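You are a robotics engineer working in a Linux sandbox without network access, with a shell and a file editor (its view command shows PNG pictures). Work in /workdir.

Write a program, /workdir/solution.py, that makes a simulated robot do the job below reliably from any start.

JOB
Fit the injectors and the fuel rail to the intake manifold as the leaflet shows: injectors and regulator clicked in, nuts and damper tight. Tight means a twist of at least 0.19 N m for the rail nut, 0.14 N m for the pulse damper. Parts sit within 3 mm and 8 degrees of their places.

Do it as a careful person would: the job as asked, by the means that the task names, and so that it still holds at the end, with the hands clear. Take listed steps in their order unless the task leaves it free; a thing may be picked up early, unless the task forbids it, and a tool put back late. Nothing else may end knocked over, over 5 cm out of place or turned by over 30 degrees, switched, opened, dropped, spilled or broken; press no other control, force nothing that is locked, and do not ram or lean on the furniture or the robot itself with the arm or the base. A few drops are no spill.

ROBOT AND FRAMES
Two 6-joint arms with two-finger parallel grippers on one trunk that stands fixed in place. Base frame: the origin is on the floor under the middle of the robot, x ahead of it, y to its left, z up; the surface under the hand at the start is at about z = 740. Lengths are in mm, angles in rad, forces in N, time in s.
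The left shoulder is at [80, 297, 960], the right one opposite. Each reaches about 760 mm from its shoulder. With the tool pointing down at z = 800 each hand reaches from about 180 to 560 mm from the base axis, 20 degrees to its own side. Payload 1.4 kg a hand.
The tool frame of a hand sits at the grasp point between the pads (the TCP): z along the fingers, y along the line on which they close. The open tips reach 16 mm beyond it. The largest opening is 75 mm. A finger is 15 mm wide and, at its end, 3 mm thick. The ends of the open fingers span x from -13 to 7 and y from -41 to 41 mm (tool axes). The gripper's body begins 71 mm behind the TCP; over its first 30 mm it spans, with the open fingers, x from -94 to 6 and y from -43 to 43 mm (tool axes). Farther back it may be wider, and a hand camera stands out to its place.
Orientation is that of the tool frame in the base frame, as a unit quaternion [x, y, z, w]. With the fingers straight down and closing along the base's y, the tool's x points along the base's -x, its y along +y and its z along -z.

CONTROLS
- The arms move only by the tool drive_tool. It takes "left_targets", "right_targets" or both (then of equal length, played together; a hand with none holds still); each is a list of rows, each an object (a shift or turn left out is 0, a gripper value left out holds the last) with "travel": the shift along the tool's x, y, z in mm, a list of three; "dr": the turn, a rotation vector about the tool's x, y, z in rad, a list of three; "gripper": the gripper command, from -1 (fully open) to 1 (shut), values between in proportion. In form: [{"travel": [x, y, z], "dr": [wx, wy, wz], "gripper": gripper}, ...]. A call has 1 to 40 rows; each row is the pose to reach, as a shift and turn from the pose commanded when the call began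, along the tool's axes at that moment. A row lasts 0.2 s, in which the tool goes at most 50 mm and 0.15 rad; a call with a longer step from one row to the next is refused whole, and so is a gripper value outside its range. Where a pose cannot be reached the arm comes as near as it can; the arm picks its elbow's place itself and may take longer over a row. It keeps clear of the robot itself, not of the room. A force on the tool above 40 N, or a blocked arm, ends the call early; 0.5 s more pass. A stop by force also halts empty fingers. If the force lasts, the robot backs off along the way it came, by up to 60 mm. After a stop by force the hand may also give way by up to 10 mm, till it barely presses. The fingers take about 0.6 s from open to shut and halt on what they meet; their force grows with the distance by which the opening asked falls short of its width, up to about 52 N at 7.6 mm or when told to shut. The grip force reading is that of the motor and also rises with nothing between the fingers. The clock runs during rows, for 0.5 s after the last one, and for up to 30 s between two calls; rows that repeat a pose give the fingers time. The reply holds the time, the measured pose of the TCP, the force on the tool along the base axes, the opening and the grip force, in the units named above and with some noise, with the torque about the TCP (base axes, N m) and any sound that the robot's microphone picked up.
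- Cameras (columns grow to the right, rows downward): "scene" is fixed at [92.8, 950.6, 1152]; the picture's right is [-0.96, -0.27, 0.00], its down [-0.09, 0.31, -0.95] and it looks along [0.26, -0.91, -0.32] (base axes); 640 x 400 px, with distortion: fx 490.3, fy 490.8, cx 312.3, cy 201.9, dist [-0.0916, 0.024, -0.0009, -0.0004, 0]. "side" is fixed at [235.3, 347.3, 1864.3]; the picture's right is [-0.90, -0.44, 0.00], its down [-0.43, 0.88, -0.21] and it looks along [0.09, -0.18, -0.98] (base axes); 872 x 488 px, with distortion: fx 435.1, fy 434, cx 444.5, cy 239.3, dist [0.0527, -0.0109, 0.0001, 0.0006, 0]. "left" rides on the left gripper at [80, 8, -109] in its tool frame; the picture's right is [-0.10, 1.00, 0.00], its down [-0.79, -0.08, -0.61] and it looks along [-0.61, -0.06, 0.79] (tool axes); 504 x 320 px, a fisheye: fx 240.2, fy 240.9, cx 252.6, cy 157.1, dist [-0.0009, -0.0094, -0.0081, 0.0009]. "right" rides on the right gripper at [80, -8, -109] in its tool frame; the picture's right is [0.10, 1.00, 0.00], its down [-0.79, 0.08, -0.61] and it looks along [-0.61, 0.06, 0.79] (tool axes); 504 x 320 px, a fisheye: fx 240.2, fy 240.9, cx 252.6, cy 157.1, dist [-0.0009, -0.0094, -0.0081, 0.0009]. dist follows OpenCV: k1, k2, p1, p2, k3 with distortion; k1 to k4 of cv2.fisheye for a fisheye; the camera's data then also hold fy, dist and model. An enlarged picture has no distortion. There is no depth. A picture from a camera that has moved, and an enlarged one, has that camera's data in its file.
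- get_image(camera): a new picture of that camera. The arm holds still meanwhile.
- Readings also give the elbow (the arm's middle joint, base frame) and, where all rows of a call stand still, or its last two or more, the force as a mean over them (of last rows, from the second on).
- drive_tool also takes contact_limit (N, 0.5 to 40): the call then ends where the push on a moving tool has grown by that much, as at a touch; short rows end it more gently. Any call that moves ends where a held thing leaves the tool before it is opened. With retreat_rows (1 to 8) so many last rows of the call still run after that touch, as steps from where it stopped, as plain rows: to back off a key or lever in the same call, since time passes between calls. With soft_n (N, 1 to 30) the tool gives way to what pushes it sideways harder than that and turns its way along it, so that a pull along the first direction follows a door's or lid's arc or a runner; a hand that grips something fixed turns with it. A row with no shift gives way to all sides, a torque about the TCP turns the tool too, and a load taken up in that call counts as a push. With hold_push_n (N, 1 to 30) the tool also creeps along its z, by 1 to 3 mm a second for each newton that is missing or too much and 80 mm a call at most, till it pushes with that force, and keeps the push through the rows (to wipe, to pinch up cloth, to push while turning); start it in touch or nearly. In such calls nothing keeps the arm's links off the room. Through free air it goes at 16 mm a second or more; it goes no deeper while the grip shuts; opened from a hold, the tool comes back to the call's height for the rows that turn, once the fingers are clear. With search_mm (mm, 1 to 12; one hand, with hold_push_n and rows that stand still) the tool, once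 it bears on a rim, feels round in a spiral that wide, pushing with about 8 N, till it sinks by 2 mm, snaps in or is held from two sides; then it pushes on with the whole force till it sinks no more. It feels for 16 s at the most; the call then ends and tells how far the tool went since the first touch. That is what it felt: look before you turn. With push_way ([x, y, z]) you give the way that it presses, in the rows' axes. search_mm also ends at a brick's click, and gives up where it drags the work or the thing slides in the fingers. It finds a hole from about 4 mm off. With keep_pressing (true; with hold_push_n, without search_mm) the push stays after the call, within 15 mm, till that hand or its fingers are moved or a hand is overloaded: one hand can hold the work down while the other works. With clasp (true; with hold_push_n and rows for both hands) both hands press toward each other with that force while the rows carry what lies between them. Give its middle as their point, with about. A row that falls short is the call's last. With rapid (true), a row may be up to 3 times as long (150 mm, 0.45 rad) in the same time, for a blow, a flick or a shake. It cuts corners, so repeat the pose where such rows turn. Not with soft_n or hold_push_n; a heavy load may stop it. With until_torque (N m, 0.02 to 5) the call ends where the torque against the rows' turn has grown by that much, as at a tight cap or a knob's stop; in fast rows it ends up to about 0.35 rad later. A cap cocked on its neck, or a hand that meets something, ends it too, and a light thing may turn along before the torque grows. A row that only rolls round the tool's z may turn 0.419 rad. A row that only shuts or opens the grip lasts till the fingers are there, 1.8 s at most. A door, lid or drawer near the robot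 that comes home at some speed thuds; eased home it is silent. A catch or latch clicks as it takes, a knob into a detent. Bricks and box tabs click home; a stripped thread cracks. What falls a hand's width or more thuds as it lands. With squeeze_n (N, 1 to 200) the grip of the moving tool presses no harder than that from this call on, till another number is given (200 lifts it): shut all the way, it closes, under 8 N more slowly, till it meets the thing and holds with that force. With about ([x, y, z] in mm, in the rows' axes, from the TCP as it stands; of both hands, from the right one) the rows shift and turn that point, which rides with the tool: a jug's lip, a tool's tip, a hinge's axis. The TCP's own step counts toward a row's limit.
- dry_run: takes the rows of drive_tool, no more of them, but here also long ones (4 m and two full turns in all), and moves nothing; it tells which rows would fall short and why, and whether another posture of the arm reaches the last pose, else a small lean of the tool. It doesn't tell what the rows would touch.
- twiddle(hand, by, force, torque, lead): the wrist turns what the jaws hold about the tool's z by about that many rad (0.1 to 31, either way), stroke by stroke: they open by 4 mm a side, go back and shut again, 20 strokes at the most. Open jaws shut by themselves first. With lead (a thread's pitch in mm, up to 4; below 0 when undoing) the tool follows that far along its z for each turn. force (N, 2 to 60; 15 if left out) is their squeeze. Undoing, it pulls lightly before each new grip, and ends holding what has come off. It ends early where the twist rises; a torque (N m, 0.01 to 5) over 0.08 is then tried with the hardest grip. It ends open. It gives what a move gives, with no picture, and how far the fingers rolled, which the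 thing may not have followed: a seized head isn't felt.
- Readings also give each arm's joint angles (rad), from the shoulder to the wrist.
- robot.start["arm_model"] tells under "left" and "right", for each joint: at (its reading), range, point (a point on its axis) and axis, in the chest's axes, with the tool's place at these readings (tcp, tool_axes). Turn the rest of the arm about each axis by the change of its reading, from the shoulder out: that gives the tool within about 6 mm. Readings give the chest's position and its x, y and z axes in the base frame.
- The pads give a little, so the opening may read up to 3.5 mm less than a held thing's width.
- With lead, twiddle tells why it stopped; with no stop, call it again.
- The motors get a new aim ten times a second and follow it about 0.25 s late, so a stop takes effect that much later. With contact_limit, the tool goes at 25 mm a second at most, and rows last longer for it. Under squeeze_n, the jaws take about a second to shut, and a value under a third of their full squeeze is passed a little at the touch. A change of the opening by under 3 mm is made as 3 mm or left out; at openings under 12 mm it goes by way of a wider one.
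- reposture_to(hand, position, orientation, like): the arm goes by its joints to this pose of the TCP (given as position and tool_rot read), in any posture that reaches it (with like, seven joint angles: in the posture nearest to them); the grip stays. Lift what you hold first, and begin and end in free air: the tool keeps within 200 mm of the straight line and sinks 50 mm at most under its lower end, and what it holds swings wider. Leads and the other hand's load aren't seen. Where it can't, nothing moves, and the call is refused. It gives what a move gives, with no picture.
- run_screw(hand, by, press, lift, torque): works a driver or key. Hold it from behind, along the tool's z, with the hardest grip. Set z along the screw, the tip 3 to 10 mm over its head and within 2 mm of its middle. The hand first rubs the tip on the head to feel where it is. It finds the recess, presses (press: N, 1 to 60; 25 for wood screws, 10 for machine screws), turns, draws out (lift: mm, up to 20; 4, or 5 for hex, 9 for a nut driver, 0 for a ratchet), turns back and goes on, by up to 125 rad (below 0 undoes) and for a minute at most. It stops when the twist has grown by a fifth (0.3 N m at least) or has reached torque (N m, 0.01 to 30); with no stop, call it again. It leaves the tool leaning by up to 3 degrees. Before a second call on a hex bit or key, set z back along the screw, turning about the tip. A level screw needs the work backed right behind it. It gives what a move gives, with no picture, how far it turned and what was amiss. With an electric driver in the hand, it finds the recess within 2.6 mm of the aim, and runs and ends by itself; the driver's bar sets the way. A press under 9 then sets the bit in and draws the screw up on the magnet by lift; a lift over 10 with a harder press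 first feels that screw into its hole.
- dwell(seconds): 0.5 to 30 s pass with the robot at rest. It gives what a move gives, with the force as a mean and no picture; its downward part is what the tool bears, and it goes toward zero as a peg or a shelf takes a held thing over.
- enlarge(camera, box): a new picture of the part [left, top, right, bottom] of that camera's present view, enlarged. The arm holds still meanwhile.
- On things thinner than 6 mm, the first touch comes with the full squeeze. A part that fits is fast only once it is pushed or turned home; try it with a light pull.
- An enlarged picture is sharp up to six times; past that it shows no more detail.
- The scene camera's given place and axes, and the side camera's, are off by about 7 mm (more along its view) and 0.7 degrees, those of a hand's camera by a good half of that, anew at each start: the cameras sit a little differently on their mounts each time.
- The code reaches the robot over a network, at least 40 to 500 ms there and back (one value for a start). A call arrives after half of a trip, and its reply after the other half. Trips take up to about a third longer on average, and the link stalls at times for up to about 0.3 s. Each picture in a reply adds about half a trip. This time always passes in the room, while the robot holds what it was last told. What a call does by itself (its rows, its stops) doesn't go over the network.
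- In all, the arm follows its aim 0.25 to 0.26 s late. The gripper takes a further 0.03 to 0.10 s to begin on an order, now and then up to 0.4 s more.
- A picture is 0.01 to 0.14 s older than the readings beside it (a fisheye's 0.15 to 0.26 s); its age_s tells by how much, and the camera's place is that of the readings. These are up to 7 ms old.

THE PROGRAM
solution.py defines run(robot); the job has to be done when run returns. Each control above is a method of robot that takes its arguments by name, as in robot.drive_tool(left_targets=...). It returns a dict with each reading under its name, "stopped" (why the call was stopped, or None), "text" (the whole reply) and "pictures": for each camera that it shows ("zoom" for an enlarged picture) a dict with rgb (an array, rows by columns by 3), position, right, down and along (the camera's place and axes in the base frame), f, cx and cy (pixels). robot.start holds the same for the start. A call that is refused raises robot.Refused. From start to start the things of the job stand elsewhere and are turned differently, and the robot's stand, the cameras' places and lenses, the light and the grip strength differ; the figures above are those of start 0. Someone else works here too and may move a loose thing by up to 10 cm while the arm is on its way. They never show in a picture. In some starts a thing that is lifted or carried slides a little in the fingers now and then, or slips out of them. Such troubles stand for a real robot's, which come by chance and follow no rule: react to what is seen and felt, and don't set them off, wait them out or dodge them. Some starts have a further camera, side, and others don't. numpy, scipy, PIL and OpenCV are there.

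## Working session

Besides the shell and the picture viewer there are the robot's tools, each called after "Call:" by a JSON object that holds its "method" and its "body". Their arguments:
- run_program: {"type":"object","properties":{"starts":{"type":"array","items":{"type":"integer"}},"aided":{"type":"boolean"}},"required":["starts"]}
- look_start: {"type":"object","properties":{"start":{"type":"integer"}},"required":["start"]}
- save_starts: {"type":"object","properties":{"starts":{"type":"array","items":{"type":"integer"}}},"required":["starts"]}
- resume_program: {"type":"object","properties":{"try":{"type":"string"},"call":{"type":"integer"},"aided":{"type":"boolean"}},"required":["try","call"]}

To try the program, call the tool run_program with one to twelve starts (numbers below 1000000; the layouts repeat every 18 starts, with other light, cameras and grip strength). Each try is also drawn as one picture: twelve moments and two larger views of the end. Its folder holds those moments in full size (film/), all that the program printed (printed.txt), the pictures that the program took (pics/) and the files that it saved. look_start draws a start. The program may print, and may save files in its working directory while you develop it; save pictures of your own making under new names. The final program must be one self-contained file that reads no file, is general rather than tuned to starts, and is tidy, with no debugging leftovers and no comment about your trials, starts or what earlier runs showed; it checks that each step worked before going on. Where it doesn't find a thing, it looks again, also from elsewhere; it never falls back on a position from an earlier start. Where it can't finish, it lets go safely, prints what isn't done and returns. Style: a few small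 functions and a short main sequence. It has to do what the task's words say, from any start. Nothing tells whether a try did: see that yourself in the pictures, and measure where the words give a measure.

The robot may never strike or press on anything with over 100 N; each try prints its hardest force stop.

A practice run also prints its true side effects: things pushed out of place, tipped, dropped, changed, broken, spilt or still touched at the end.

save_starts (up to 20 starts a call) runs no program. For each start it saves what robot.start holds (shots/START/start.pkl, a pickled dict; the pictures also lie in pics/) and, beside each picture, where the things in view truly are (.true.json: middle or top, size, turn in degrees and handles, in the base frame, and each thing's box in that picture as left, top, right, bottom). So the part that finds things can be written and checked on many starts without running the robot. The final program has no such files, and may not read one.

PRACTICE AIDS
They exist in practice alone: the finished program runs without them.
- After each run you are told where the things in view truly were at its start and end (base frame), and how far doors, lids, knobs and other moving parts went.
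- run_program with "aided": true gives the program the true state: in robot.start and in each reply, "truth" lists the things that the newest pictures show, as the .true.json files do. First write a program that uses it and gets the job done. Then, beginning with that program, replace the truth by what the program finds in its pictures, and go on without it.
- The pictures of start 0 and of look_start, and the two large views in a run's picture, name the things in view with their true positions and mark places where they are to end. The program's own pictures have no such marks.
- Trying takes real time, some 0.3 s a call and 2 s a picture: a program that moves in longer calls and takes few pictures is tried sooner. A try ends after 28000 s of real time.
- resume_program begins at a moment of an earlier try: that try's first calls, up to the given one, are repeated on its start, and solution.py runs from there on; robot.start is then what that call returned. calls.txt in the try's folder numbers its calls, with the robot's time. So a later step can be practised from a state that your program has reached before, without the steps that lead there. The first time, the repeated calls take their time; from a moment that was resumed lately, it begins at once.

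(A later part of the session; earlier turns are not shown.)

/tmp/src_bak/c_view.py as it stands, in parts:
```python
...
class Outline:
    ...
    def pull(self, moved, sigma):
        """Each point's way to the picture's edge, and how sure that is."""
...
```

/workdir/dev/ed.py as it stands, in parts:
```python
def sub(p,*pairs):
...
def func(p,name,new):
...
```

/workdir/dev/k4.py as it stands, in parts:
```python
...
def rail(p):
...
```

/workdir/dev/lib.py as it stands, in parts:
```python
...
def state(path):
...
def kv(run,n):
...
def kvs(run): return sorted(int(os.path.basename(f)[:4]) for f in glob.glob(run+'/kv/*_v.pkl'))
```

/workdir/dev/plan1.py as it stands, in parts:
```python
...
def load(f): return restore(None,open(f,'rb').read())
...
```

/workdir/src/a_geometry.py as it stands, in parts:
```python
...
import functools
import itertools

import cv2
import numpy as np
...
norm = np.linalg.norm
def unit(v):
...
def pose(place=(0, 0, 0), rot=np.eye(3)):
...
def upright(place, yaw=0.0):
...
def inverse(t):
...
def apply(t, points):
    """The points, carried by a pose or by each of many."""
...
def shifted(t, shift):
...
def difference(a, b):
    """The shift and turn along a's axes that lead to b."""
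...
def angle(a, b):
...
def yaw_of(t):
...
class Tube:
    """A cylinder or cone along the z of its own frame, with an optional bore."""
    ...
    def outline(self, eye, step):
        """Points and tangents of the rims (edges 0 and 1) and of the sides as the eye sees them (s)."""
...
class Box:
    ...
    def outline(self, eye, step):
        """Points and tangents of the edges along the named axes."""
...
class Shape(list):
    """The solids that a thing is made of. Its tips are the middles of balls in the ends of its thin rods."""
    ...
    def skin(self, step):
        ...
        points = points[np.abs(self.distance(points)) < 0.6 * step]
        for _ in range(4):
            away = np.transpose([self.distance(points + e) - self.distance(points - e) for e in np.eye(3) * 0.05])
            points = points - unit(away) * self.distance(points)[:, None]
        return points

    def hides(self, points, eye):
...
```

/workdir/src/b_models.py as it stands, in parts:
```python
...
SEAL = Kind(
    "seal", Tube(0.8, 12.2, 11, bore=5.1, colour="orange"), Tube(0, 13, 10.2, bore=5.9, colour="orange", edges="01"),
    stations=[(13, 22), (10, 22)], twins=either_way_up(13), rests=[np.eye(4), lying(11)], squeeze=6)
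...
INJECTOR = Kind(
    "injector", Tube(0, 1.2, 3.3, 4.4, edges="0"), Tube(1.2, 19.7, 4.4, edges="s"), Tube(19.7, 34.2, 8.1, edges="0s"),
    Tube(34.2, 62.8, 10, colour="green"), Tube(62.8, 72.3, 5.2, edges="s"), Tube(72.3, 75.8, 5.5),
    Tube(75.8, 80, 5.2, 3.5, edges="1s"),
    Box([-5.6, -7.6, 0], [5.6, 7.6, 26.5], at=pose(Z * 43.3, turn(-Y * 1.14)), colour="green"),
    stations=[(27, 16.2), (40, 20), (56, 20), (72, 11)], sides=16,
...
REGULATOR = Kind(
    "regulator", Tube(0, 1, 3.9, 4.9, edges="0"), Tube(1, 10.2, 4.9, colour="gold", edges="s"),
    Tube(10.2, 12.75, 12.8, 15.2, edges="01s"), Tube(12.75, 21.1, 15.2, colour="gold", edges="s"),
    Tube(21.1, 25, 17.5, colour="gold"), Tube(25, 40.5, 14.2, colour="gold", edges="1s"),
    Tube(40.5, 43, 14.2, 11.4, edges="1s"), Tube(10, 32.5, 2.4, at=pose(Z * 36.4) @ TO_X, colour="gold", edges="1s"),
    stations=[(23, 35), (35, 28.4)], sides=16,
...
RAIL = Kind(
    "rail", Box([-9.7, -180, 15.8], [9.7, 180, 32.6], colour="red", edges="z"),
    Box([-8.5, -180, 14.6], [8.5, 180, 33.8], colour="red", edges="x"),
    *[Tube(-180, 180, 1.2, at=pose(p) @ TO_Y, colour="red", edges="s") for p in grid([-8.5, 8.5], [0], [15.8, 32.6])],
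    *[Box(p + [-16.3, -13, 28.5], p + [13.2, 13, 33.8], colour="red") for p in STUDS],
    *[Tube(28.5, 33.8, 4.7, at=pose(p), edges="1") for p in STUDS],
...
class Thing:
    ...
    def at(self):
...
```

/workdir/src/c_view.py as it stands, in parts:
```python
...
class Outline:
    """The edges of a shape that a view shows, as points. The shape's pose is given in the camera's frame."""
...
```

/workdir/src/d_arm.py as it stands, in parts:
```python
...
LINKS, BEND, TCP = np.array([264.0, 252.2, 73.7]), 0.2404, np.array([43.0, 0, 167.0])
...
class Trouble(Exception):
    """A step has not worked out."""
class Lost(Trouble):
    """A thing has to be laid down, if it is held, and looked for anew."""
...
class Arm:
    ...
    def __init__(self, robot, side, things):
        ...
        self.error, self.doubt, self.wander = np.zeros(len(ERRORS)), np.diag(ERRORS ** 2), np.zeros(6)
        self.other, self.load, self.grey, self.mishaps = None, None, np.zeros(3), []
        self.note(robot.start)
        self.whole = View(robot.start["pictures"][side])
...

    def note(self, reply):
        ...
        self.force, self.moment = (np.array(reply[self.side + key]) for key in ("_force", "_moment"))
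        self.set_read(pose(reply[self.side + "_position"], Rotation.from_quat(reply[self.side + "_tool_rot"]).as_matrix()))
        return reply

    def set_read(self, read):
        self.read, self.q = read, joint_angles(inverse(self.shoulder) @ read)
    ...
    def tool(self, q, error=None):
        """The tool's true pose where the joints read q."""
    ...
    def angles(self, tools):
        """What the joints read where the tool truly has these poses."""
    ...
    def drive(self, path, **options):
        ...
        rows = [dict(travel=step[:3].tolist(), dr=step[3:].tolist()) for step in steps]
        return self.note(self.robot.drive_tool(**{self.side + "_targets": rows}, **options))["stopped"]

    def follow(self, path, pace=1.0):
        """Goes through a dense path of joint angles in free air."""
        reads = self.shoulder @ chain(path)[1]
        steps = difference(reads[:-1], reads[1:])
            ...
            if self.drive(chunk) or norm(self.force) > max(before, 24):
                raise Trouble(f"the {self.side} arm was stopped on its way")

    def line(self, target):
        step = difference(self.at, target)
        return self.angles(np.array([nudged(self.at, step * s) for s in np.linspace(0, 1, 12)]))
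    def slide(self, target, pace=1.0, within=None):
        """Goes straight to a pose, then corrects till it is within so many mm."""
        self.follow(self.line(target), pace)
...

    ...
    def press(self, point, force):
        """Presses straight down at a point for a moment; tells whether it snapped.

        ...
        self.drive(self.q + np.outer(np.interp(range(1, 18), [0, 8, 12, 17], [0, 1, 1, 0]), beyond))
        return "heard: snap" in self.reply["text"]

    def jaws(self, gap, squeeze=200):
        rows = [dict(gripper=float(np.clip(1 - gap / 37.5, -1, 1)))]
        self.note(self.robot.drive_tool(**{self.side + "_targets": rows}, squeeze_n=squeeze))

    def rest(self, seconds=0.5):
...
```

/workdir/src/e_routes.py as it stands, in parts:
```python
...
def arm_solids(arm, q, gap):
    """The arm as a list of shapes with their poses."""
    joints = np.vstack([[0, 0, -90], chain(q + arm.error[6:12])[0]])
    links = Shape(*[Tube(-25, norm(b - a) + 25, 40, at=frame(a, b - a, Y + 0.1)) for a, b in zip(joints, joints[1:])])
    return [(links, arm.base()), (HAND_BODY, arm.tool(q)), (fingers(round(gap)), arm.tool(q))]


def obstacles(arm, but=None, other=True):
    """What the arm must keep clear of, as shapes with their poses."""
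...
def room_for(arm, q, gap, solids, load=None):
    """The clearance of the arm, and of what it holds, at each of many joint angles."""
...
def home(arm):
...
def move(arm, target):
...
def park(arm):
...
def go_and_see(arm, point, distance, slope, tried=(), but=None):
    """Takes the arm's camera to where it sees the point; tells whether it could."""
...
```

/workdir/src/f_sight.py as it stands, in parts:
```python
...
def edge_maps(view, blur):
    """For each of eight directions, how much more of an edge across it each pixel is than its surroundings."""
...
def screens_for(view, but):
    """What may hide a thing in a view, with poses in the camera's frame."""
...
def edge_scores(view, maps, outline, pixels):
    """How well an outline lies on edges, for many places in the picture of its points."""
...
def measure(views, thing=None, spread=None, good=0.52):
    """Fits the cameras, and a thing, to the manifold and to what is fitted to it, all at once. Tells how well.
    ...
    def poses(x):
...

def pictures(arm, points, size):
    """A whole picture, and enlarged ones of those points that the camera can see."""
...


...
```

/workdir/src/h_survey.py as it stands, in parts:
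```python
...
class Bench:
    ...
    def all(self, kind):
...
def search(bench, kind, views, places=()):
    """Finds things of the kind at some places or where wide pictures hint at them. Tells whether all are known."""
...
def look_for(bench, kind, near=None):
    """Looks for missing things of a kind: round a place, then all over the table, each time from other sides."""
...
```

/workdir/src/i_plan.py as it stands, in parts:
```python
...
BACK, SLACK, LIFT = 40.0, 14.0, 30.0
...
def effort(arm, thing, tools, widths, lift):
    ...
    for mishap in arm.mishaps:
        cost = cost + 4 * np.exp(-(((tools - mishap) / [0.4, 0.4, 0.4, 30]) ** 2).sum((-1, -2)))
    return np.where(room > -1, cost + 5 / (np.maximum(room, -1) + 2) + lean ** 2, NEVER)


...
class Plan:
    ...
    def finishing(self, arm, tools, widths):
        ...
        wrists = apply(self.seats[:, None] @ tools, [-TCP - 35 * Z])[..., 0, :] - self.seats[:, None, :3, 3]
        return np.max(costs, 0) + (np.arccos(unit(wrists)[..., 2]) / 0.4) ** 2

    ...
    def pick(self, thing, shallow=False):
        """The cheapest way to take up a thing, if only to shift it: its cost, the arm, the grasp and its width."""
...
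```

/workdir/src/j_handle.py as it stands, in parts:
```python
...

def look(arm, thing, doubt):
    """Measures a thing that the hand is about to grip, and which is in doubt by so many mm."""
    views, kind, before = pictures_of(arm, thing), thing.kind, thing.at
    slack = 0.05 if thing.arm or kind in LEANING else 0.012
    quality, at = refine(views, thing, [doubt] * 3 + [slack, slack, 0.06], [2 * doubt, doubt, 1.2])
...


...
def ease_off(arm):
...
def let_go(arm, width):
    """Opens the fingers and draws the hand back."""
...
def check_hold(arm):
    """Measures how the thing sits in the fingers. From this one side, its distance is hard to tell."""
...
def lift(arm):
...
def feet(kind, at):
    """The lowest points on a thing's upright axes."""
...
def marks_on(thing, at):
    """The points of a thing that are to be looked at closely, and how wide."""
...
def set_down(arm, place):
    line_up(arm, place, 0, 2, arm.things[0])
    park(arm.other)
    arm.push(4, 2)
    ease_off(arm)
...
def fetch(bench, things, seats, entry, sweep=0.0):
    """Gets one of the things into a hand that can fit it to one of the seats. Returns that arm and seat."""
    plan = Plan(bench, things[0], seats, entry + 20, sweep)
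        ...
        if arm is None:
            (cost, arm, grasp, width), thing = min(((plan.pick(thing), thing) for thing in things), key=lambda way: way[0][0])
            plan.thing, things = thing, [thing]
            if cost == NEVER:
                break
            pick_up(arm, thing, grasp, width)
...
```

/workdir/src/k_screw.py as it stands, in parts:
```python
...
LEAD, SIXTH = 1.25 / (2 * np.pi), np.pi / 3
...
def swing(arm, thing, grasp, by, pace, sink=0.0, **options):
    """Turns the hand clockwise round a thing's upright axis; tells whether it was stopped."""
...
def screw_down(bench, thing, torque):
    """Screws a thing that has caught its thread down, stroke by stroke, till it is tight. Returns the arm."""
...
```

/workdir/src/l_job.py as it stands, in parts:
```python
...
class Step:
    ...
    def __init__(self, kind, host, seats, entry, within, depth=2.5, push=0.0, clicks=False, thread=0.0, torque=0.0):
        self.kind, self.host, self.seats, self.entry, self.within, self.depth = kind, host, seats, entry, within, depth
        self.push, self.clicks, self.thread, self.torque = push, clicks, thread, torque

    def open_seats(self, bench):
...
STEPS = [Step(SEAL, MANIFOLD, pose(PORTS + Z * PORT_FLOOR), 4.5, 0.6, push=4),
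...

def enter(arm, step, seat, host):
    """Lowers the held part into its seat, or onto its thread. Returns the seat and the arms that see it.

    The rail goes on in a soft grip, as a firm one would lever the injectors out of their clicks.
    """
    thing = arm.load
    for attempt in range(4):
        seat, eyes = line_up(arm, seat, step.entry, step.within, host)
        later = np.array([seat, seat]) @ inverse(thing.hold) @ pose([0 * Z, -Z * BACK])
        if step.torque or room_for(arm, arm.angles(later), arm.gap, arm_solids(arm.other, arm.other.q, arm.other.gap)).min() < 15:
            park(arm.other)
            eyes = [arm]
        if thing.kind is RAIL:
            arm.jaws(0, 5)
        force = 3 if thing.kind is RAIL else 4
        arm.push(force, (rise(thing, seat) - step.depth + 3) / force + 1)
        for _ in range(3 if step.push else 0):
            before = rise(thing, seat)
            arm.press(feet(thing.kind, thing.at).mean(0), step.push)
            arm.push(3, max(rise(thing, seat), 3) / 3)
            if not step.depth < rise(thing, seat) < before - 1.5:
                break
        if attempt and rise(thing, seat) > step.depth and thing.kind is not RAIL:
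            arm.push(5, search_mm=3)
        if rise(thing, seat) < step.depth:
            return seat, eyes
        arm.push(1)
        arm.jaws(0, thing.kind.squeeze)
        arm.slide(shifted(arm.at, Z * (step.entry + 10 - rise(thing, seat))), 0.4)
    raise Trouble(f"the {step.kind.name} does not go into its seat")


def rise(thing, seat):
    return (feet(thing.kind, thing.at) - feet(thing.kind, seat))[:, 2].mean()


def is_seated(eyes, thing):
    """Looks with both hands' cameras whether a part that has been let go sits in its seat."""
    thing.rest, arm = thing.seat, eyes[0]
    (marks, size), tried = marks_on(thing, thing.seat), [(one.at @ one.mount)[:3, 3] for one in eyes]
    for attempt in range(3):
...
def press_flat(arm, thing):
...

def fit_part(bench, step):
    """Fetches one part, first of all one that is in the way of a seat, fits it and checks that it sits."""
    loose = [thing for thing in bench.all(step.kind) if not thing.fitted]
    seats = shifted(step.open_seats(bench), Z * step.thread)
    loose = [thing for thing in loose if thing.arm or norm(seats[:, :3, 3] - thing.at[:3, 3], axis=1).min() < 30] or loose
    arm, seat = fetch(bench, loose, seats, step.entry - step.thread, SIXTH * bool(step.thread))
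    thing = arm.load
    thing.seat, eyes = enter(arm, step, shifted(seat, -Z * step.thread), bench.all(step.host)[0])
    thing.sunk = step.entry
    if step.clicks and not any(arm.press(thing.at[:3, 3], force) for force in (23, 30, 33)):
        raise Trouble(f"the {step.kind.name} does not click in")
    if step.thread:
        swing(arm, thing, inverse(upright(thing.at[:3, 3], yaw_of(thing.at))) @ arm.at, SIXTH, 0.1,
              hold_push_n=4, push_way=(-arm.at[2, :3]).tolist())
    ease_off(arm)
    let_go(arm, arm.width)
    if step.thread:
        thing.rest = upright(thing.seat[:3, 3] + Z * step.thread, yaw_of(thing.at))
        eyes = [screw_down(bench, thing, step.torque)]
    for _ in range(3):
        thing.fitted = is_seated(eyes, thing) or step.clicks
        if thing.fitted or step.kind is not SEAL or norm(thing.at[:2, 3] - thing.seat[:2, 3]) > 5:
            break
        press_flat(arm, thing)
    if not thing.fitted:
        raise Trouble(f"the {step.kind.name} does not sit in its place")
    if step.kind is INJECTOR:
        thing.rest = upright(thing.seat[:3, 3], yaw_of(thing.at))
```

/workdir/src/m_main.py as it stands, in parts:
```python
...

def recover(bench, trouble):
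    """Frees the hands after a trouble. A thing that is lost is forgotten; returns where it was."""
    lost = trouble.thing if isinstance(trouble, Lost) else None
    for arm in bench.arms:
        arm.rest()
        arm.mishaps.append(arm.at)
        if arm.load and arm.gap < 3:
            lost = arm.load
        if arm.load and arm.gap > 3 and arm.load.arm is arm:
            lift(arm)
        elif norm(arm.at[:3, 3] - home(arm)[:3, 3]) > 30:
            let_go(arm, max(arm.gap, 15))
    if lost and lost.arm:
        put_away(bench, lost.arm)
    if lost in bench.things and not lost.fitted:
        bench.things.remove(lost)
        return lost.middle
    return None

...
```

View /tmp/m.png

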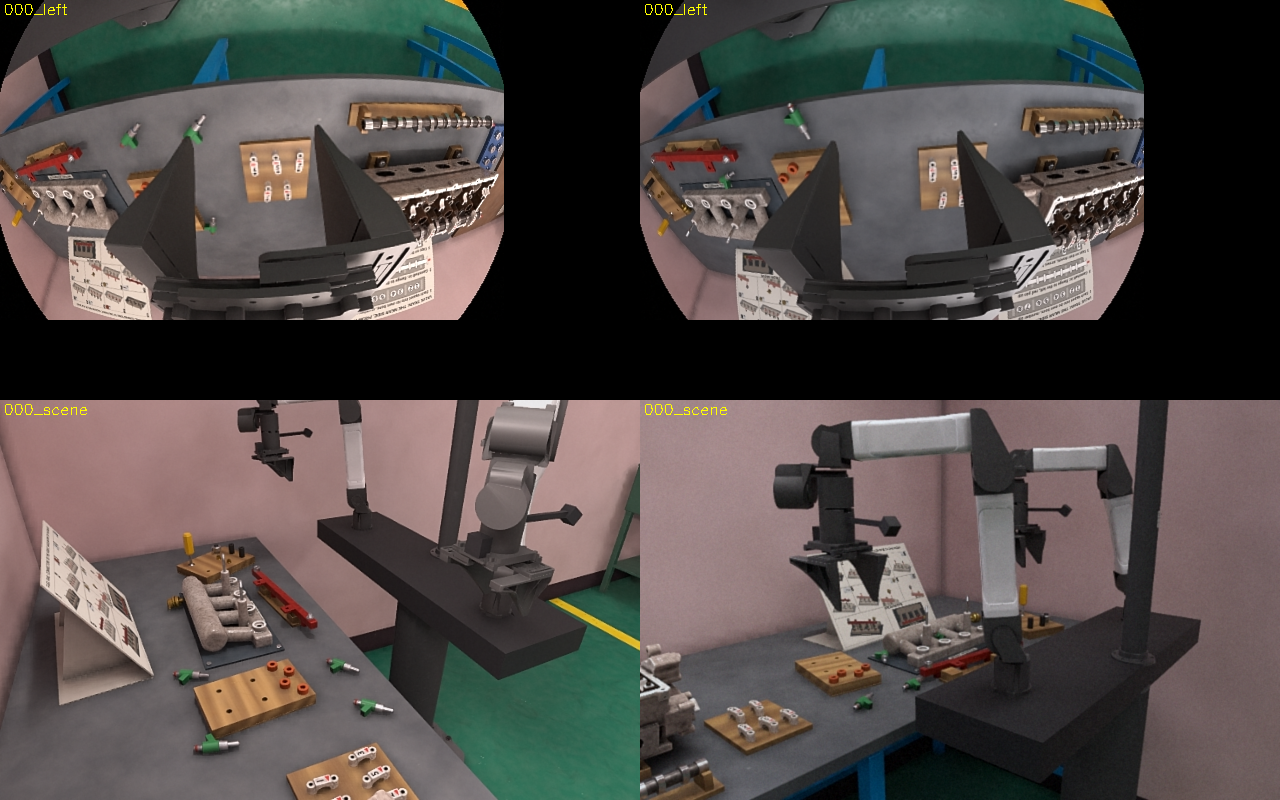

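```bash
cd /workdir && cat dev/ed.py && python3 - <<'EOF'
import sys;sys.path.insert(0,'dev')
from ed import *
sub('src/d_arm.py',
("self.other, self.load, self.grey, self.mishaps = None, None, np.zeros(3), []","self.other, self.load, self.grey, self.mishaps = None, None, np.zeros(3), []\n        self.shut, self.sounds = False, []"),
("""        self.set_read(pose(reply[self.side + "_position"], Rotation.from_quat(reply[self.side + "_tool_rot"]).as_matrix()))
        return reply
""","""        self.set_read(pose(reply[self.side + "_position"], Rotation.from_quat(reply[self.side + "_tool_rot"]).as_matrix()))
        self.sounds += [(sound, self.at[:3, 3]) for sound in ("snap", "pop") if re.search(f"heard:.*{sound}", reply["text"])]
        return reply
"""),
("""        return self.note(self.robot.drive_tool(**{self.side + "_targets": rows}, **options))["stopped"]
""","""        try:
            return self.note(self.robot.drive_tool(**{self.side + "_targets": rows}, **options))["stopped"]
        except self.robot.Refused as refusal:
            raise Trouble(f"a move of the {self.side} arm was refused: {refusal}") from None
"""),
("""                raise Trouble(f"the {self.side} arm was stopped on its way")
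""","""                raise Trouble(f"the {self.side} arm was stopped on its way")
            if "out of reach" in self.reply["text"] and norm(self.at[:3, 3] - self.tool(chunk[-1])[:3, 3]) > 6:
                raise Trouble(f"the {self.side} arm falls short")
"""),
("""        for _ in range(4):
            miss = difference(self.at, target)
""","""        for _ in range(4):
            miss = difference(self.at, target)
            if norm(self.force) > 12:
                return self.follow(self.line(shifted(self.at, unit(self.force) * 2)))
"""),
("""Goes straight to a pose, then corrects till it is within so many mm.""","""Goes straight to a pose, then corrects till it is within so many mm, or gives way if it touches something."""),
("""for a moment; tells whether it snapped.""","""for a moment."""),
("""        return "heard: snap" in self.reply["text"]
""",""),
("""    def jaws(self, gap, squeeze=200):
        rows = [dict(gripper=float(np.clip(1 - gap / 37.5, -1, 1)))]
""","""    def clicked(self):
        \"\"\"Whether the last that was heard is the snap of a part going in.\"\"\"
        return bool(self.sounds) and self.sounds[-1][0] == "snap"

    def jaws(self, gap, squeeze=200):
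        rows, self.shut = [dict(gripper=float(np.clip(1 - gap / 37.5, -1, 1)))], not gap
"""))
sub('src/a_geometry.py',("import itertools\n","import itertools\nimport re\n"))
sub('src/e_routes.py',
('''"""The arm as a list of shapes with their poses."""''','''"""The arm as a list of shapes with their poses; its links include the room that the robot keeps round them."""'''),
("Tube(-25, norm(b - a) + 25, 40,","Tube(-45, norm(b - a) + 45, 70,"))
EOF
grep -n "heard" runs/036_start*/log.txt | sed -E 's/.*(heard[^]]*).*/\1/' | sort | uniq -c; grep -h "left the tool" runs/036_start*/log.txt | cut -c1-300
```

```text
def sub(p,*pairs):
    p='/workdir/'+p;s=open(p).read()
    for a,b in pairs:
        assert a in s,(p,a)
        s=s.replace(a,b)
    open(p,'w').write(s)
def func(p,name,new):
    import re
    p='/workdir/'+p;s=open(p).read()
    m=re.search(r'^( *)(def|class) '+name+r'\b.*\n(?:(?:\1 +.*)?\n)*',s,re.M);assert m,name
    tail=len(m.group(0))-len(m.group(0).rstrip('\n'))
    open(p,'w').write(s[:m.start()]+(new.strip('\n')+'\n'*tail if new.strip() else '')+s[m.end():])
      2 heard: pop'
     26 heard: snap'
      2 heard: snap', 'stops so far: 1, the hardest at 87 N'
      1 heard: thud'
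```

```bash
cd /workdir && awk '/FITTED injector/{n++} n==3' runs/036_start6/log.txt | sed -E 's/^\[ *([0-9]+) +[0-9]+\]/\1/; s/ x\[[^]]*\]//g; s/ +/ /g; s/\[ /[/g' | grep -E "grip |press|push|TROUBLE|!!|seated|hold r" | cut -c1-140; grep -h "press23\|press3[03]" runs/036_start{0,1,7,9,11}/log.txt | sed -E 's/^\[ *([0-9]+) +[0-9]+\]/\1/; s/ x\[[^]]*\]//g; s/ +/ /g; s/\[ /[/g' | awk '{print $2,$3}' | sort | uniq -c
```

```text
715 grip left injector h27 t1.20 [167.7 329. 10.1] z[-0.76 0.65 0. ]
738 grip right injector h72 t0.60 [-127.2 108.5 243.2] z[-0.83 -0.24 0.51]
756 TROUBLE the right hand did not get the injector <grip <hand_over <fetch <fit_part <carry_out
764 grip right injector h72 t0.60 [-126.8 106. 245.7] z[-0.82 -0.24 0.52]
784 hold right 0.48 [2. -0.7 -2.2 -1.2 2.4 0.1] gap 10.1
803 push4 r F [-3. -2.7 2.4] gap 10.1 load [0. 131.9 36.8] z[-0. -0. 1.]
804 press6 False r F [-3.1 -3.6 4.9] gap 10.1 load [-0.2 131.9 36.4] z[-0. 0. 1.]
805 push3 r F [-3.4 -2.6 4.5] gap 10.1 load [-0. 131.9 36.4] z[-0.01 0. 1. ]
806 press23 False r F [-5.2 -5.5 3.7] gap 10.1 load [0. 131.8 36.2] z[-0. -0. 1.]
807 press30 False r F [-3.3 -1.9 5.1] gap 10.1 load [0.1 131.8 36.4] z[-0. -0. 1.]
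808 press33 False r F [-3.2 -2.1 5.5] gap 10.1 load [0.1 131.8 36.4] z[-0. -0. 1.]
808 TROUBLE the injector does not click in <fit_part <carry_out
846 push4 r F [1.9 3.7 6.6] gap 10.1 load [1.3 130.9 36.7] z[0. -0. 1.]
847 press6 False r F [1.6 4.5 6.7] gap 10.1 load [1.4 131.3 37. ] z[-0. -0.01 1. ]
848 push3 r F [1.3 1.1 5.6] gap 10.1 load [1.5 131. 36.6] z[-0. -0. 1.]
849 press23 False r F [1.1 1.7 5.1] gap 10.1 load [1.5 131. 36.6] z[-0. -0. 1.]
850 press30 False r F [0.3 1.7 4.7] gap 10.1 load [1.5 131. 36.6] z[-0. -0. 1.]
851 press33 False r F [-0.2 2. 5. ] gap 10.1 load [1.6 131. 36.6] z[-0. -0. 1.]
851 TROUBLE the injector does not click in <fit_part <carry_out
901 push4 r F [-2.2 -1.1 4.8] gap 10.1 load [2.2 131.6 36. ] z[-0.01 -0. 1. ]
902 press6 False r F [-3.8 -2.1 5.3] gap 10.1 load [2.1 131.5 35.8] z[-0.01 -0. 1. ]
903 push3 r F [-3.7 -2.4 4.4] gap 10.1 load [2.1 131.5 35.8] z[-0.01 -0. 1. ]
904 press23 False r F [-3.6 -1.6 5.3] gap 10.1 load [2.2 131.5 35.8] z[-0.01 -0. 1. ]
905 press30 False r F [-2.2 -1.8 4.1] gap 10.1 load [2.2 131.5 35.8] z[-0.01 -0. 1. ]
906 press33 False r F [-3.2 0.1 4.7] gap 10.1 load [2.2 131.5 35.8] z[-0.01 -0. 1. ]
906 TROUBLE the injector does not click in <fit_part <carry_out
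914 hold right 0.49 [-2.5 -0.1 0.1 -0.4 2.3 -0.9] gap 10.1
914 grip left injector h27 t1.50 [11.6 123. 276.9] z[-0.55 -0.5 0.67]
937 grip right injector h72 t0.60 [24.8 135.5 186.3] z[-0.71 -0.61 0.35]
955 hold right 0.58 [1.1 0.4 -0.7 0. -0.3 0.6] gap 9.9
975 push4 r F [2.3 0.6 5.9] gap 9.9 load [1.3 132.8 36.4] z[-0.01 -0. 1. ]
976 press6 False r F [-3.1 -3.6 2.8] gap 9.9 load [1.1 133.2 36.3] z[-0.01 -0.01 1. ]
977 push3 r F [-3.9 -3.1 4. ] gap 9.9 load [1.5 132.6 36. ] z[-0.01 -0.01 1. ]
978 !! drive_tool None {} ['heard: snap']
978 press23 True r F [-2.9 -1.2 6.2] gap 9.9 load [1. 131.9 35.3] z[-0.01 -0.01 1. ]
988 seated True 2 true [466.0, 82.0, 816.0] -90.0 0
     22 press23 True
```

```bash
cd /workdir && ls runs/036_start6/ov | awk '$0>="0764" && $0<"0850"' | tr '\n' ' '; python3 mont.py /tmp/m.png 4 0.7 runs/036_start6/ov/{0784,080[0-2],084[0-5],0914}*
```

```text
0764_hold0.jpg 0768_look.jpg 0773_look.jpg 0784_hold0.jpg 0793_m1.jpg 0793_m3.jpg 0802_m1.jpg 0802_m3.jpg 0823_m1.jpg 0823_m3.jpg 0834_m1.jpg 0834_m3.jpg 0845_m1.jpg 0845_m3.jpg 
```

View /tmp/m.png

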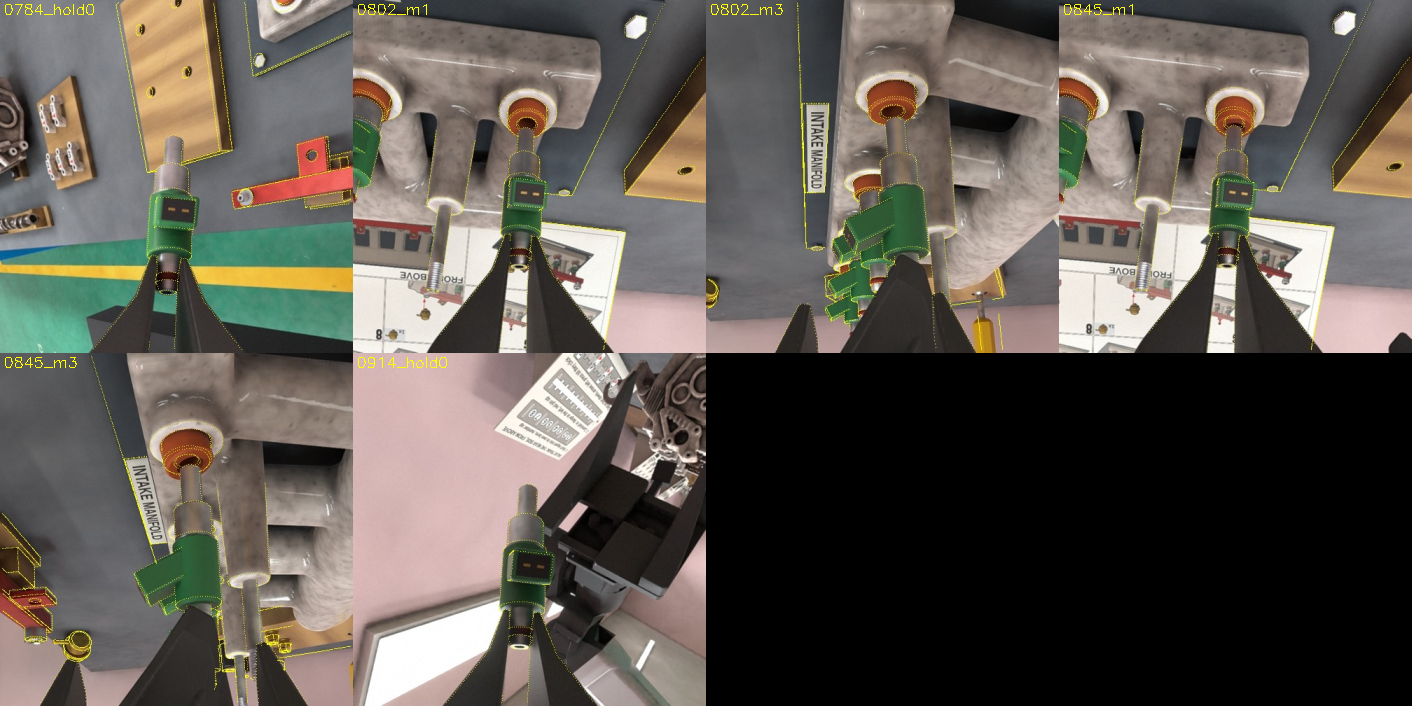

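```bash
cd /workdir && python3 - <<'EOF'
import sys;sys.path.insert(0,'dev')
from ed import *
sub('src/d_arm.py',("""[(sound, self.at[:3, 3]) for sound in ("snap", "pop") if re.search(f"heard:.*{sound}", reply["text"])]""","""[(sound, self.at[:3, 3]) for line in re.findall("heard:.*", reply["text"])
                        for sound in re.findall("snap|pop", line)]"""))
sub('src/f_sight.py',("def pictures(arm, points, size):",'''def twist_of(views, thing):
    """By how much a thing is turned about its axis from its known pose, going by the part that sticks out of it."""
    stub, yaws, scores = Shape(thing.shape[-1]), np.arange(-30, 31) * 0.02, 0
    for view in (view for view in views if view.model != "fisheye"):
        local, maps = inverse(view.at) @ thing.at, edge_maps(view, 1.5)
        screens = screens_for(view, thing) + [(Shape(*thing.shape[:-1]), local)]
        outlines = [Outline(view, stub, local @ upright(0 * Z, yaw), screens, 1.5) for yaw in yaws]
        scores = scores + np.array([edge_scores(view, maps, outline, outline.origin) for outline in outlines])
    return yaws[np.argmax(scores)] if np.ndim(scores) else 0.0


def pictures(arm, points, size):'''))
EOF
cat > dev/y1.py <<'EOF'
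import sys;sys.path.insert(0,'/workdir/dev')
from lib import *
import time
for run in sys.argv[1:]:
    out=[]
    for n in kvs(run):
        b=state(f'{run}/kv/{n:04d}_m.pkl')
        i=pickle.load(open(f'{run}/kv/{n:04d}_v.pkl','rb'))[0]
        if not i or b.things[i].kind.sides<5: continue
        b,t,views=kv(run,n);q=measure(views,t);t0=time.time()
        out.append(f'{n}{t.kind.name[0]}{"h" if t.arm else ""} {np.degrees(twist_of(views,t)):.0f}')
    print(run,' | '.join(out),f'{time.time()-t0:.1f}s')
EOF
(OMP_NUM_THREADS=1 python3 dev/y1.py runs/036_start{6,0,7} > /tmp/a.txt 2>&1 &  OMP_NUM_THREADS=1 python3 dev/y1.py runs/036_start{1,9} > /tmp/b.txt 2>&1; wait); cat /tmp/a.txt /tmp/b.txt
```

```text
runs/036_start6 485ih 0 | 496ih 0 | 510i 1 | 560ih 0 | 571ih -1 | 579ih 0 | 599ih 0 | 610ih 0 | 624i -1 | 677ih 0 | 688ih 0 | 699ih 0 | 713i 0 | 793ih -2 | 802ih -1 | 823ih -1 | 834ih -1 | 845ih -1 | 867ih -3 | 878ih -3 | 889ih -3 | 900ih -1 | 963ih -1 | 974ih -1 | 988i 0 | 1581rh 0 | 1592rh 0 | 1600rh 0 | 1611rh 0 | 1625r 0 0.5s
runs/036_start0 464ih 0 | 475ih 0 | 486ih 0 | 495ih 0 | 509i 0 | 559ih 0 | 570ih 0 | 581ih 1 | 599i 1 | 673ih 0 | 683ih 0 | 697i 0 | 751ih 1 | 762ih 1 | 771ih 0 | 785i 0 | 1374rh 0 | 1385rh 0 | 1396rh 0 | 1406rh 0 | 1420r 1 0.5s
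runs/036_start7 508ih -1 | 519ih 0 | 529ih 0 | 543i 0 | 616ih -1 | 627ih -1 | 641i -1 | 709ih -2 | 720ih -1 | 734i 0 | 813ih 0 | 824ih 0 | 838i 0 | 1478rh -1 | 1487rh 0 | 1501r 0 0.5s
runs/036_start1 508ih -1 | 519ih 0 | 530ih -1 | 541ih 0 | 557i 0 | 645ih 0 | 656ih -1 | 670i 1 | 740ih 0 | 751ih -1 | 767i -1 | 863ih 0 | 874ih -1 | 885ih -1 | 896ih 0 | 907ih 0 | 918ih 0 | 929ih 0 | 943i -3 | 1734rh -13 | 1745rh -14 | 1756rh -17 | 1770r -15 0.5s
runs/036_start9 522ih 0 | 533ih 1 | 547i 1 | 598ih 0 | 609ih 0 | 619ih 0 | 629ih 0 | 640ih 0 | 651ih 0 | 662ih 1 | 673ih 0 | 687i 0 | 732ih 0 | 743ih 0 | 751ih 0 | 767i 0 | 1060ih 0 | 1071ih 0 | 1082ih 0 | 1097ih -1 | 1108ih 0 | 1124ih 0 | 1134ih -2 | 1152ih -1 | 1163ih -1 | 1171ih -1 | 1185i -1 | 1931rh -1 | 1942rh -1 | 1950rh -2 | 1959rh -1 | 1970rh -2 | 1981rh -2 | 1992rh -2 | 2006r 1 0.4s
```

```bash
cd /workdir && python3 - <<'EOF'
import sys;sys.path.insert(0,'dev')
from ed import *
func('src/d_arm.py','push','''
    def push(self, force, seconds=1.0):
        """Creeps straight down, or up for a force under zero, by about a mm a second for each newton that is missing."""
        rows, way = [{}] * int(np.clip(seconds * 5, 2, 40)), -np.sign(force) * self.at[2, :3]
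        self.note(self.robot.drive_tool(**{self.side + "_targets": rows}, hold_push_n=abs(force), push_way=way.tolist()))
''')
func('src/j_handle.py','line_up','''
def sight_load(arm, marks, size, tried):
    """Measures the held thing and the manifold with both hands' cameras; the other hand tries other sides if need be."""
    for _ in range(3):
        views = [view for one in (arm, arm.other) for view in pictures(one, marks, size)]
        if measure(views, arm.load) > 0.38:
            twist = twist_of(views, arm.load) if arm.load.kind.sides > 4 else 0
            if abs(twist) < 0.05:
                return
            arm.load.hold = arm.load.hold @ upright(0 * Z, twist)
        else:
            check_hold(arm)
            step_aside(arm.other, marks.mean(0), tried, arm.load)
    raise Lost(arm.load)


def step_aside(arm, point, tried, thing):
    """Takes a hand's camera to where it sees a thing, from another side than the eyes tried."""
    go_and_see(arm, point, 260, 0.55, [(arm.other.at @ arm.other.mount)[:3, 3], *tried[-2:]], thing)
    tried.append((arm.at @ arm.mount)[:3, 3])


def line_up(arm, seat, entry, within, host, aside=0 * Z, tried=None):
    """Brings the held thing to just over where it enters its seat on a host. Returns the seat as it has been measured."""
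    thing, kind, spot, tried = arm.load, arm.load.kind, apply(inverse(host.at), seat[:3, 3]), [] if tried is None else tried
    (marks, size), height = marks_on(thing, shifted(seat, Z * entry)), 18 if kind is RAIL else 10
    park(arm.other)
    move(arm, shifted(seat, Z * (entry + height)) @ inverse(thing.hold))
    step_aside(arm.other, np.mean([*feet(kind, seat) + Z * entry, *marks], 0), tried, thing)
    for count in range(12):
        expected = feet(kind, thing.at)
        sight_load(arm, marks, size, tried)
        seat = pose(apply(host.at, spot), seat[:3, :3])
        off = feet(kind, thing.at) - feet(kind, seat) - aside
        true = norm(difference(seat, thing.at)[3:]) < 0.05 + 0.005 * count and np.ptp(off[:, 2]) < 3
        if height < 8 and norm(off[:, :2], axis=1).max() < within + 0.1 * count and true:
            park(arm.other)
            return seat
        height = np.clip(1.5 + norm(feet(kind, thing.at) - expected, axis=1).max(), 2.5, height)
        arm.slide(shifted(seat, Z * (entry + height) + aside) @ inverse(thing.hold), 0.5, 0.5)
    raise Trouble(f"the {kind.name} does not come to rest over its place")
''')
sub('src/j_handle.py',("""    line_up(arm, place, 0, 2, arm.things[0])
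    park(arm.other)
""","""    line_up(arm, place, 0, 2, arm.things[0])
"""),
("""        look(arm, thing, doubt)
        arm.slide(""","""        look(arm, thing, doubt)
        if room_for(arm, arm.angles(thing.at @ grasp)[None], arm.gap, obstacles(arm, thing, False), floor=0) < -5:
            raise Trouble(f"there is no room to grip the {thing.kind.name} so")
        arm.slide("""),
("""            (cost, arm, grasp, width), thing = min(((plan.pick(thing), thing) for thing in things), key=lambda way: way[0][0])
""","""            (cost, arm, grasp, width), thing = min(
                ((plan.pick(thing), thing) for thing in things),
                key=lambda way: way[0][0] + 3 * min(norm(seats[:, :3, 3] - way[1].middle, axis=1).min(), 100))
"""),
('''"""Gets one of the things into a hand that can fit it to one of the seats. Returns that arm and seat."""''',
'''"""Gets one of the things, first those that lie by the seats, into a hand that can fit it. Returns that arm and seat."""'''))
sub('src/j_handle.py',(", obstacles(arm, thing, False), floor=0) < -5:",", obstacles(arm, thing, False)) < -7:"))
sub('src/i_plan.py',("cost = cost + 4 * np.exp","cost = cost + 8 * np.exp"),
("(np.arccos(unit(wrists)[..., 2]) / 0.4) ** 2","(np.arccos(unit(wrists)[..., 2]) / 0.4) ** 3"))
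func('src/l_job.py','enter','''
def enter(arm, step, seat, host):
    """Lowers the held part into its seat, or starts it on its thread. Returns the seat as it has been measured.

    A soft wrist gives way under a push and lets the part slide from under it, so the part starts on the wrist's side.
    """
    thing, tried = arm.load, []
    wrist = apply(seat @ inverse(thing.hold), -TCP - 35 * Z) - seat[:3, 3]
    inward = wrist * [1, 1, 0] / max(norm(wrist[:2]), 0.4 * wrist[2])
    for along, across in ((1, 0), (2, 0), (1, 1), (1, -1), (0, 0)):
        aside = step.lead * (along * inward + across * np.cross(Z, unit(inward)))
        seat = line_up(arm, seat, step.entry, step.within, host, aside, tried)
        if lower(arm, step, seat) and (not step.thread or start_thread(arm)):
            return seat
        arm.push(1)
        arm.jaws(0, thing.kind.squeeze)
        arm.slide(shifted(arm.at, Z * (step.entry + 10 - rise(thing, seat))), 0.4)
    raise Trouble(f"the {step.kind.name} does not go into its seat")


def lower(arm, step, seat):
    """Pushes the held part down, and harder only once it is in; tells whether it has gone all the way.

    The rail goes on in a soft grip, as a firm one would lever the injectors out of their clicks.
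    """
    thing, force = arm.load, 3 if step.kind is RAIL else 4
    if step.kind is RAIL:
        arm.jaws(0, 5)
    arm.push(force, (rise(thing, seat) - step.depth + 3) / force + 1)
    for _ in range(3 if step.push else 0):
        before = rise(thing, seat)
        if before > step.depth and slide_of(thing, seat) > 2.5:
            break
        arm.press(feet(thing.kind, thing.at).mean(0), step.push)
        arm.push(3, max(rise(thing, seat), 3) / 3)
        if not step.depth < rise(thing, seat) < before - 1.5:
            break
    return rise(thing, seat) < step.depth and slide_of(thing, seat) < 4.5


def start_thread(arm):
    """Turns the held part by a sixth under a light push; tells whether it then holds against a light pull."""
    thing = arm.load
    swing(arm, thing, inverse(upright(thing.at[:3, 3], yaw_of(thing.at))) @ arm.at, SIXTH, 0.1,
          hold_push_n=4, push_way=(-arm.at[2, :3]).tolist())
    height = thing.at[2, 3]
    arm.push(-3, 3)
    return thing.at[2, 3] - height < 9


def click_in(arm):
    for force in (23, 30, 33):
        if not arm.clicked():
            arm.press(arm.load.at[:3, 3], force)
    if not arm.clicked():
        raise Trouble(f"the {arm.load.kind.name} does not click in")
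''')
sub('src/l_job.py',("def is_seated(",'''def slide_of(thing, seat):
    return norm((feet(thing.kind, thing.at) - feet(thing.kind, seat)).mean(0)[:2])


def is_seated('''),
("self.push, self.clicks, self.thread, self.torque = push, clicks, thread, torque","self.push, self.clicks, self.thread, self.torque = push, clicks, thread, torque\n        self.lead = 0.8 * within * (kind is not RAIL)"))
func('src/l_job.py','is_seated','''
def is_seated(arm, thing):
    """Looks with both hands' cameras whether a part that the arm has let go sits in its seat."""
    thing.rest, tried = thing.seat, []
    marks, size = marks_on(thing, thing.seat)
    for attempt in range(3):
        step_aside(arm.other, marks.mean(0), tried, thing)
        slack = (0.1 + 0.1 * attempt) * min(1, 30 / thing.shape.reach)
        views = [view for one in (arm, arm.other) for view in pictures(one, marks, size)]
        if measure(views, thing, [2, 2, 3, slack, slack, slack / 2], 0.6) > 0.38:
            off = feet(thing.kind, thing.at) - feet(thing.kind, thing.seat)
            return norm(off, axis=1).max() < 2.6 and angle(thing.at[:3, 2], thing.seat[:3, 2]) < 0.1
    raise Lost(thing)
''')
func('src/l_job.py','fit_part','''
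def fit_part(bench, step):
    """Fetches one part, fits it and checks that it sits."""
    loose = [thing for thing in bench.all(step.kind) if not thing.fitted]
    seats = shifted(step.open_seats(bench), Z * step.thread)
    arm, seat = fetch(bench, loose, seats, step.entry - step.thread, SIXTH * bool(step.thread))
    thing = arm.load
    note_pops(bench)
    thing.seat = enter(arm, step, shifted(seat, -Z * step.thread), bench.all(step.host)[0])
    thing.sunk = step.entry
    if step.clicks:
        click_in(arm)
    ease_off(arm)
    let_go(arm, arm.width)
    if step.thread:
        thing.rest = upright(thing.seat[:3, 3] + Z * step.thread, yaw_of(thing.at))
        arm = screw_down(bench, thing, step.torque)
    for _ in range(3):
        thing.fitted = is_seated(arm, thing) or step.clicks
        if thing.fitted or step.kind is not SEAL or slide_of(thing, thing.seat) > 5:
            break
        park(arm.other)
        press_flat(arm, thing)
    if not thing.fitted:
        raise Trouble(f"the {step.kind.name} does not sit in its place")
    if step.kind is INJECTOR:
        thing.rest = upright(thing.seat[:3, 3], yaw_of(thing.at))


def note_pops(bench):
    """A pop tells that the part nearest to the hand has come out of its click: it has to be fitted again."""
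    covered = any(rail.fitted for rail in bench.all(RAIL))
    for arm in bench.arms:
        clicked = [thing for thing in bench.all(REGULATOR if covered else INJECTOR) if thing.sunk]
        for (sound, place), (following, _) in itertools.pairwise(arm.sounds + [(None, None)]):
            if sound == "pop" and following != "snap" and clicked:
                nearest = min(clicked, key=lambda thing: norm(thing.middle - place))
                nearest.fitted &= bool(norm(nearest.middle - place) > 120)
        arm.sounds.clear()
''')
func('src/m_main.py','recover','''
def recover(bench, trouble):
    """Frees the hands after a trouble. A thing that is lost is forgotten; returns where it was."""
    lost = trouble.thing if isinstance(trouble, Lost) else None
    for arm in bench.arms:
        arm.rest()
        if arm.load and arm.gap < 3:
            lost, arm.load.rest, arm.load.arm = arm.load, arm.load.at, None
        if norm(arm.at[:3, 3] - home(arm)[:3, 3]) > 30:
            arm.mishaps.append(arm.at)
            with contextlib.suppress(Trouble):
                lift(arm) if arm.load and arm.load.arm is arm else let_go(arm, arm.gap - SLACK * (not arm.shut))
    if lost and lost.arm:
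        put_away(bench, lost.arm)
    if lost in bench.things and not lost.fitted:
        bench.things.remove(lost)
        bench.last_seen[lost.kind] = lost.middle
''')
sub('src/m_main.py',("A thing that is lost is forgotten; returns where it was.","A thing that is lost is forgotten, but for where it was seen last."))
func('src/m_main.py','carry_out','''
def steps_left(bench):
    note_pops(bench)
    return [step for step in STEPS if sum(thing.fitted for thing in bench.all(step.kind)) < len(step.seats)]


def carry_out(bench, step):
    """Fits the next part of a step, once the hands are free for it and all such parts are known."""
    for arm in bench.arms:
        if arm.load and arm.load.kind is not step.kind:
            put_away(bench, arm)
    if step.kind in bench.last_seen or all(thing.fitted for thing in bench.all(step.kind)):
        look_for(bench, step.kind, bench.last_seen.pop(step.kind, None))
    fit_part(bench, step)


def work(bench):
    """Goes through the steps, and goes on after a trouble unless there are too many with no part fitted in between."""
    troubles, fitted = [], 0
    while steps := steps_left(bench):
        try:
            if troubles and troubles[-1]:
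                recover(bench, troubles[-1])
                troubles[-1] = None
            carry_out(bench, steps[0])
        except Trouble as trouble:
            print(f"Trouble: {trouble}.")
            troubles.append(trouble)
''')
EOF
```

```text
(no output)
```

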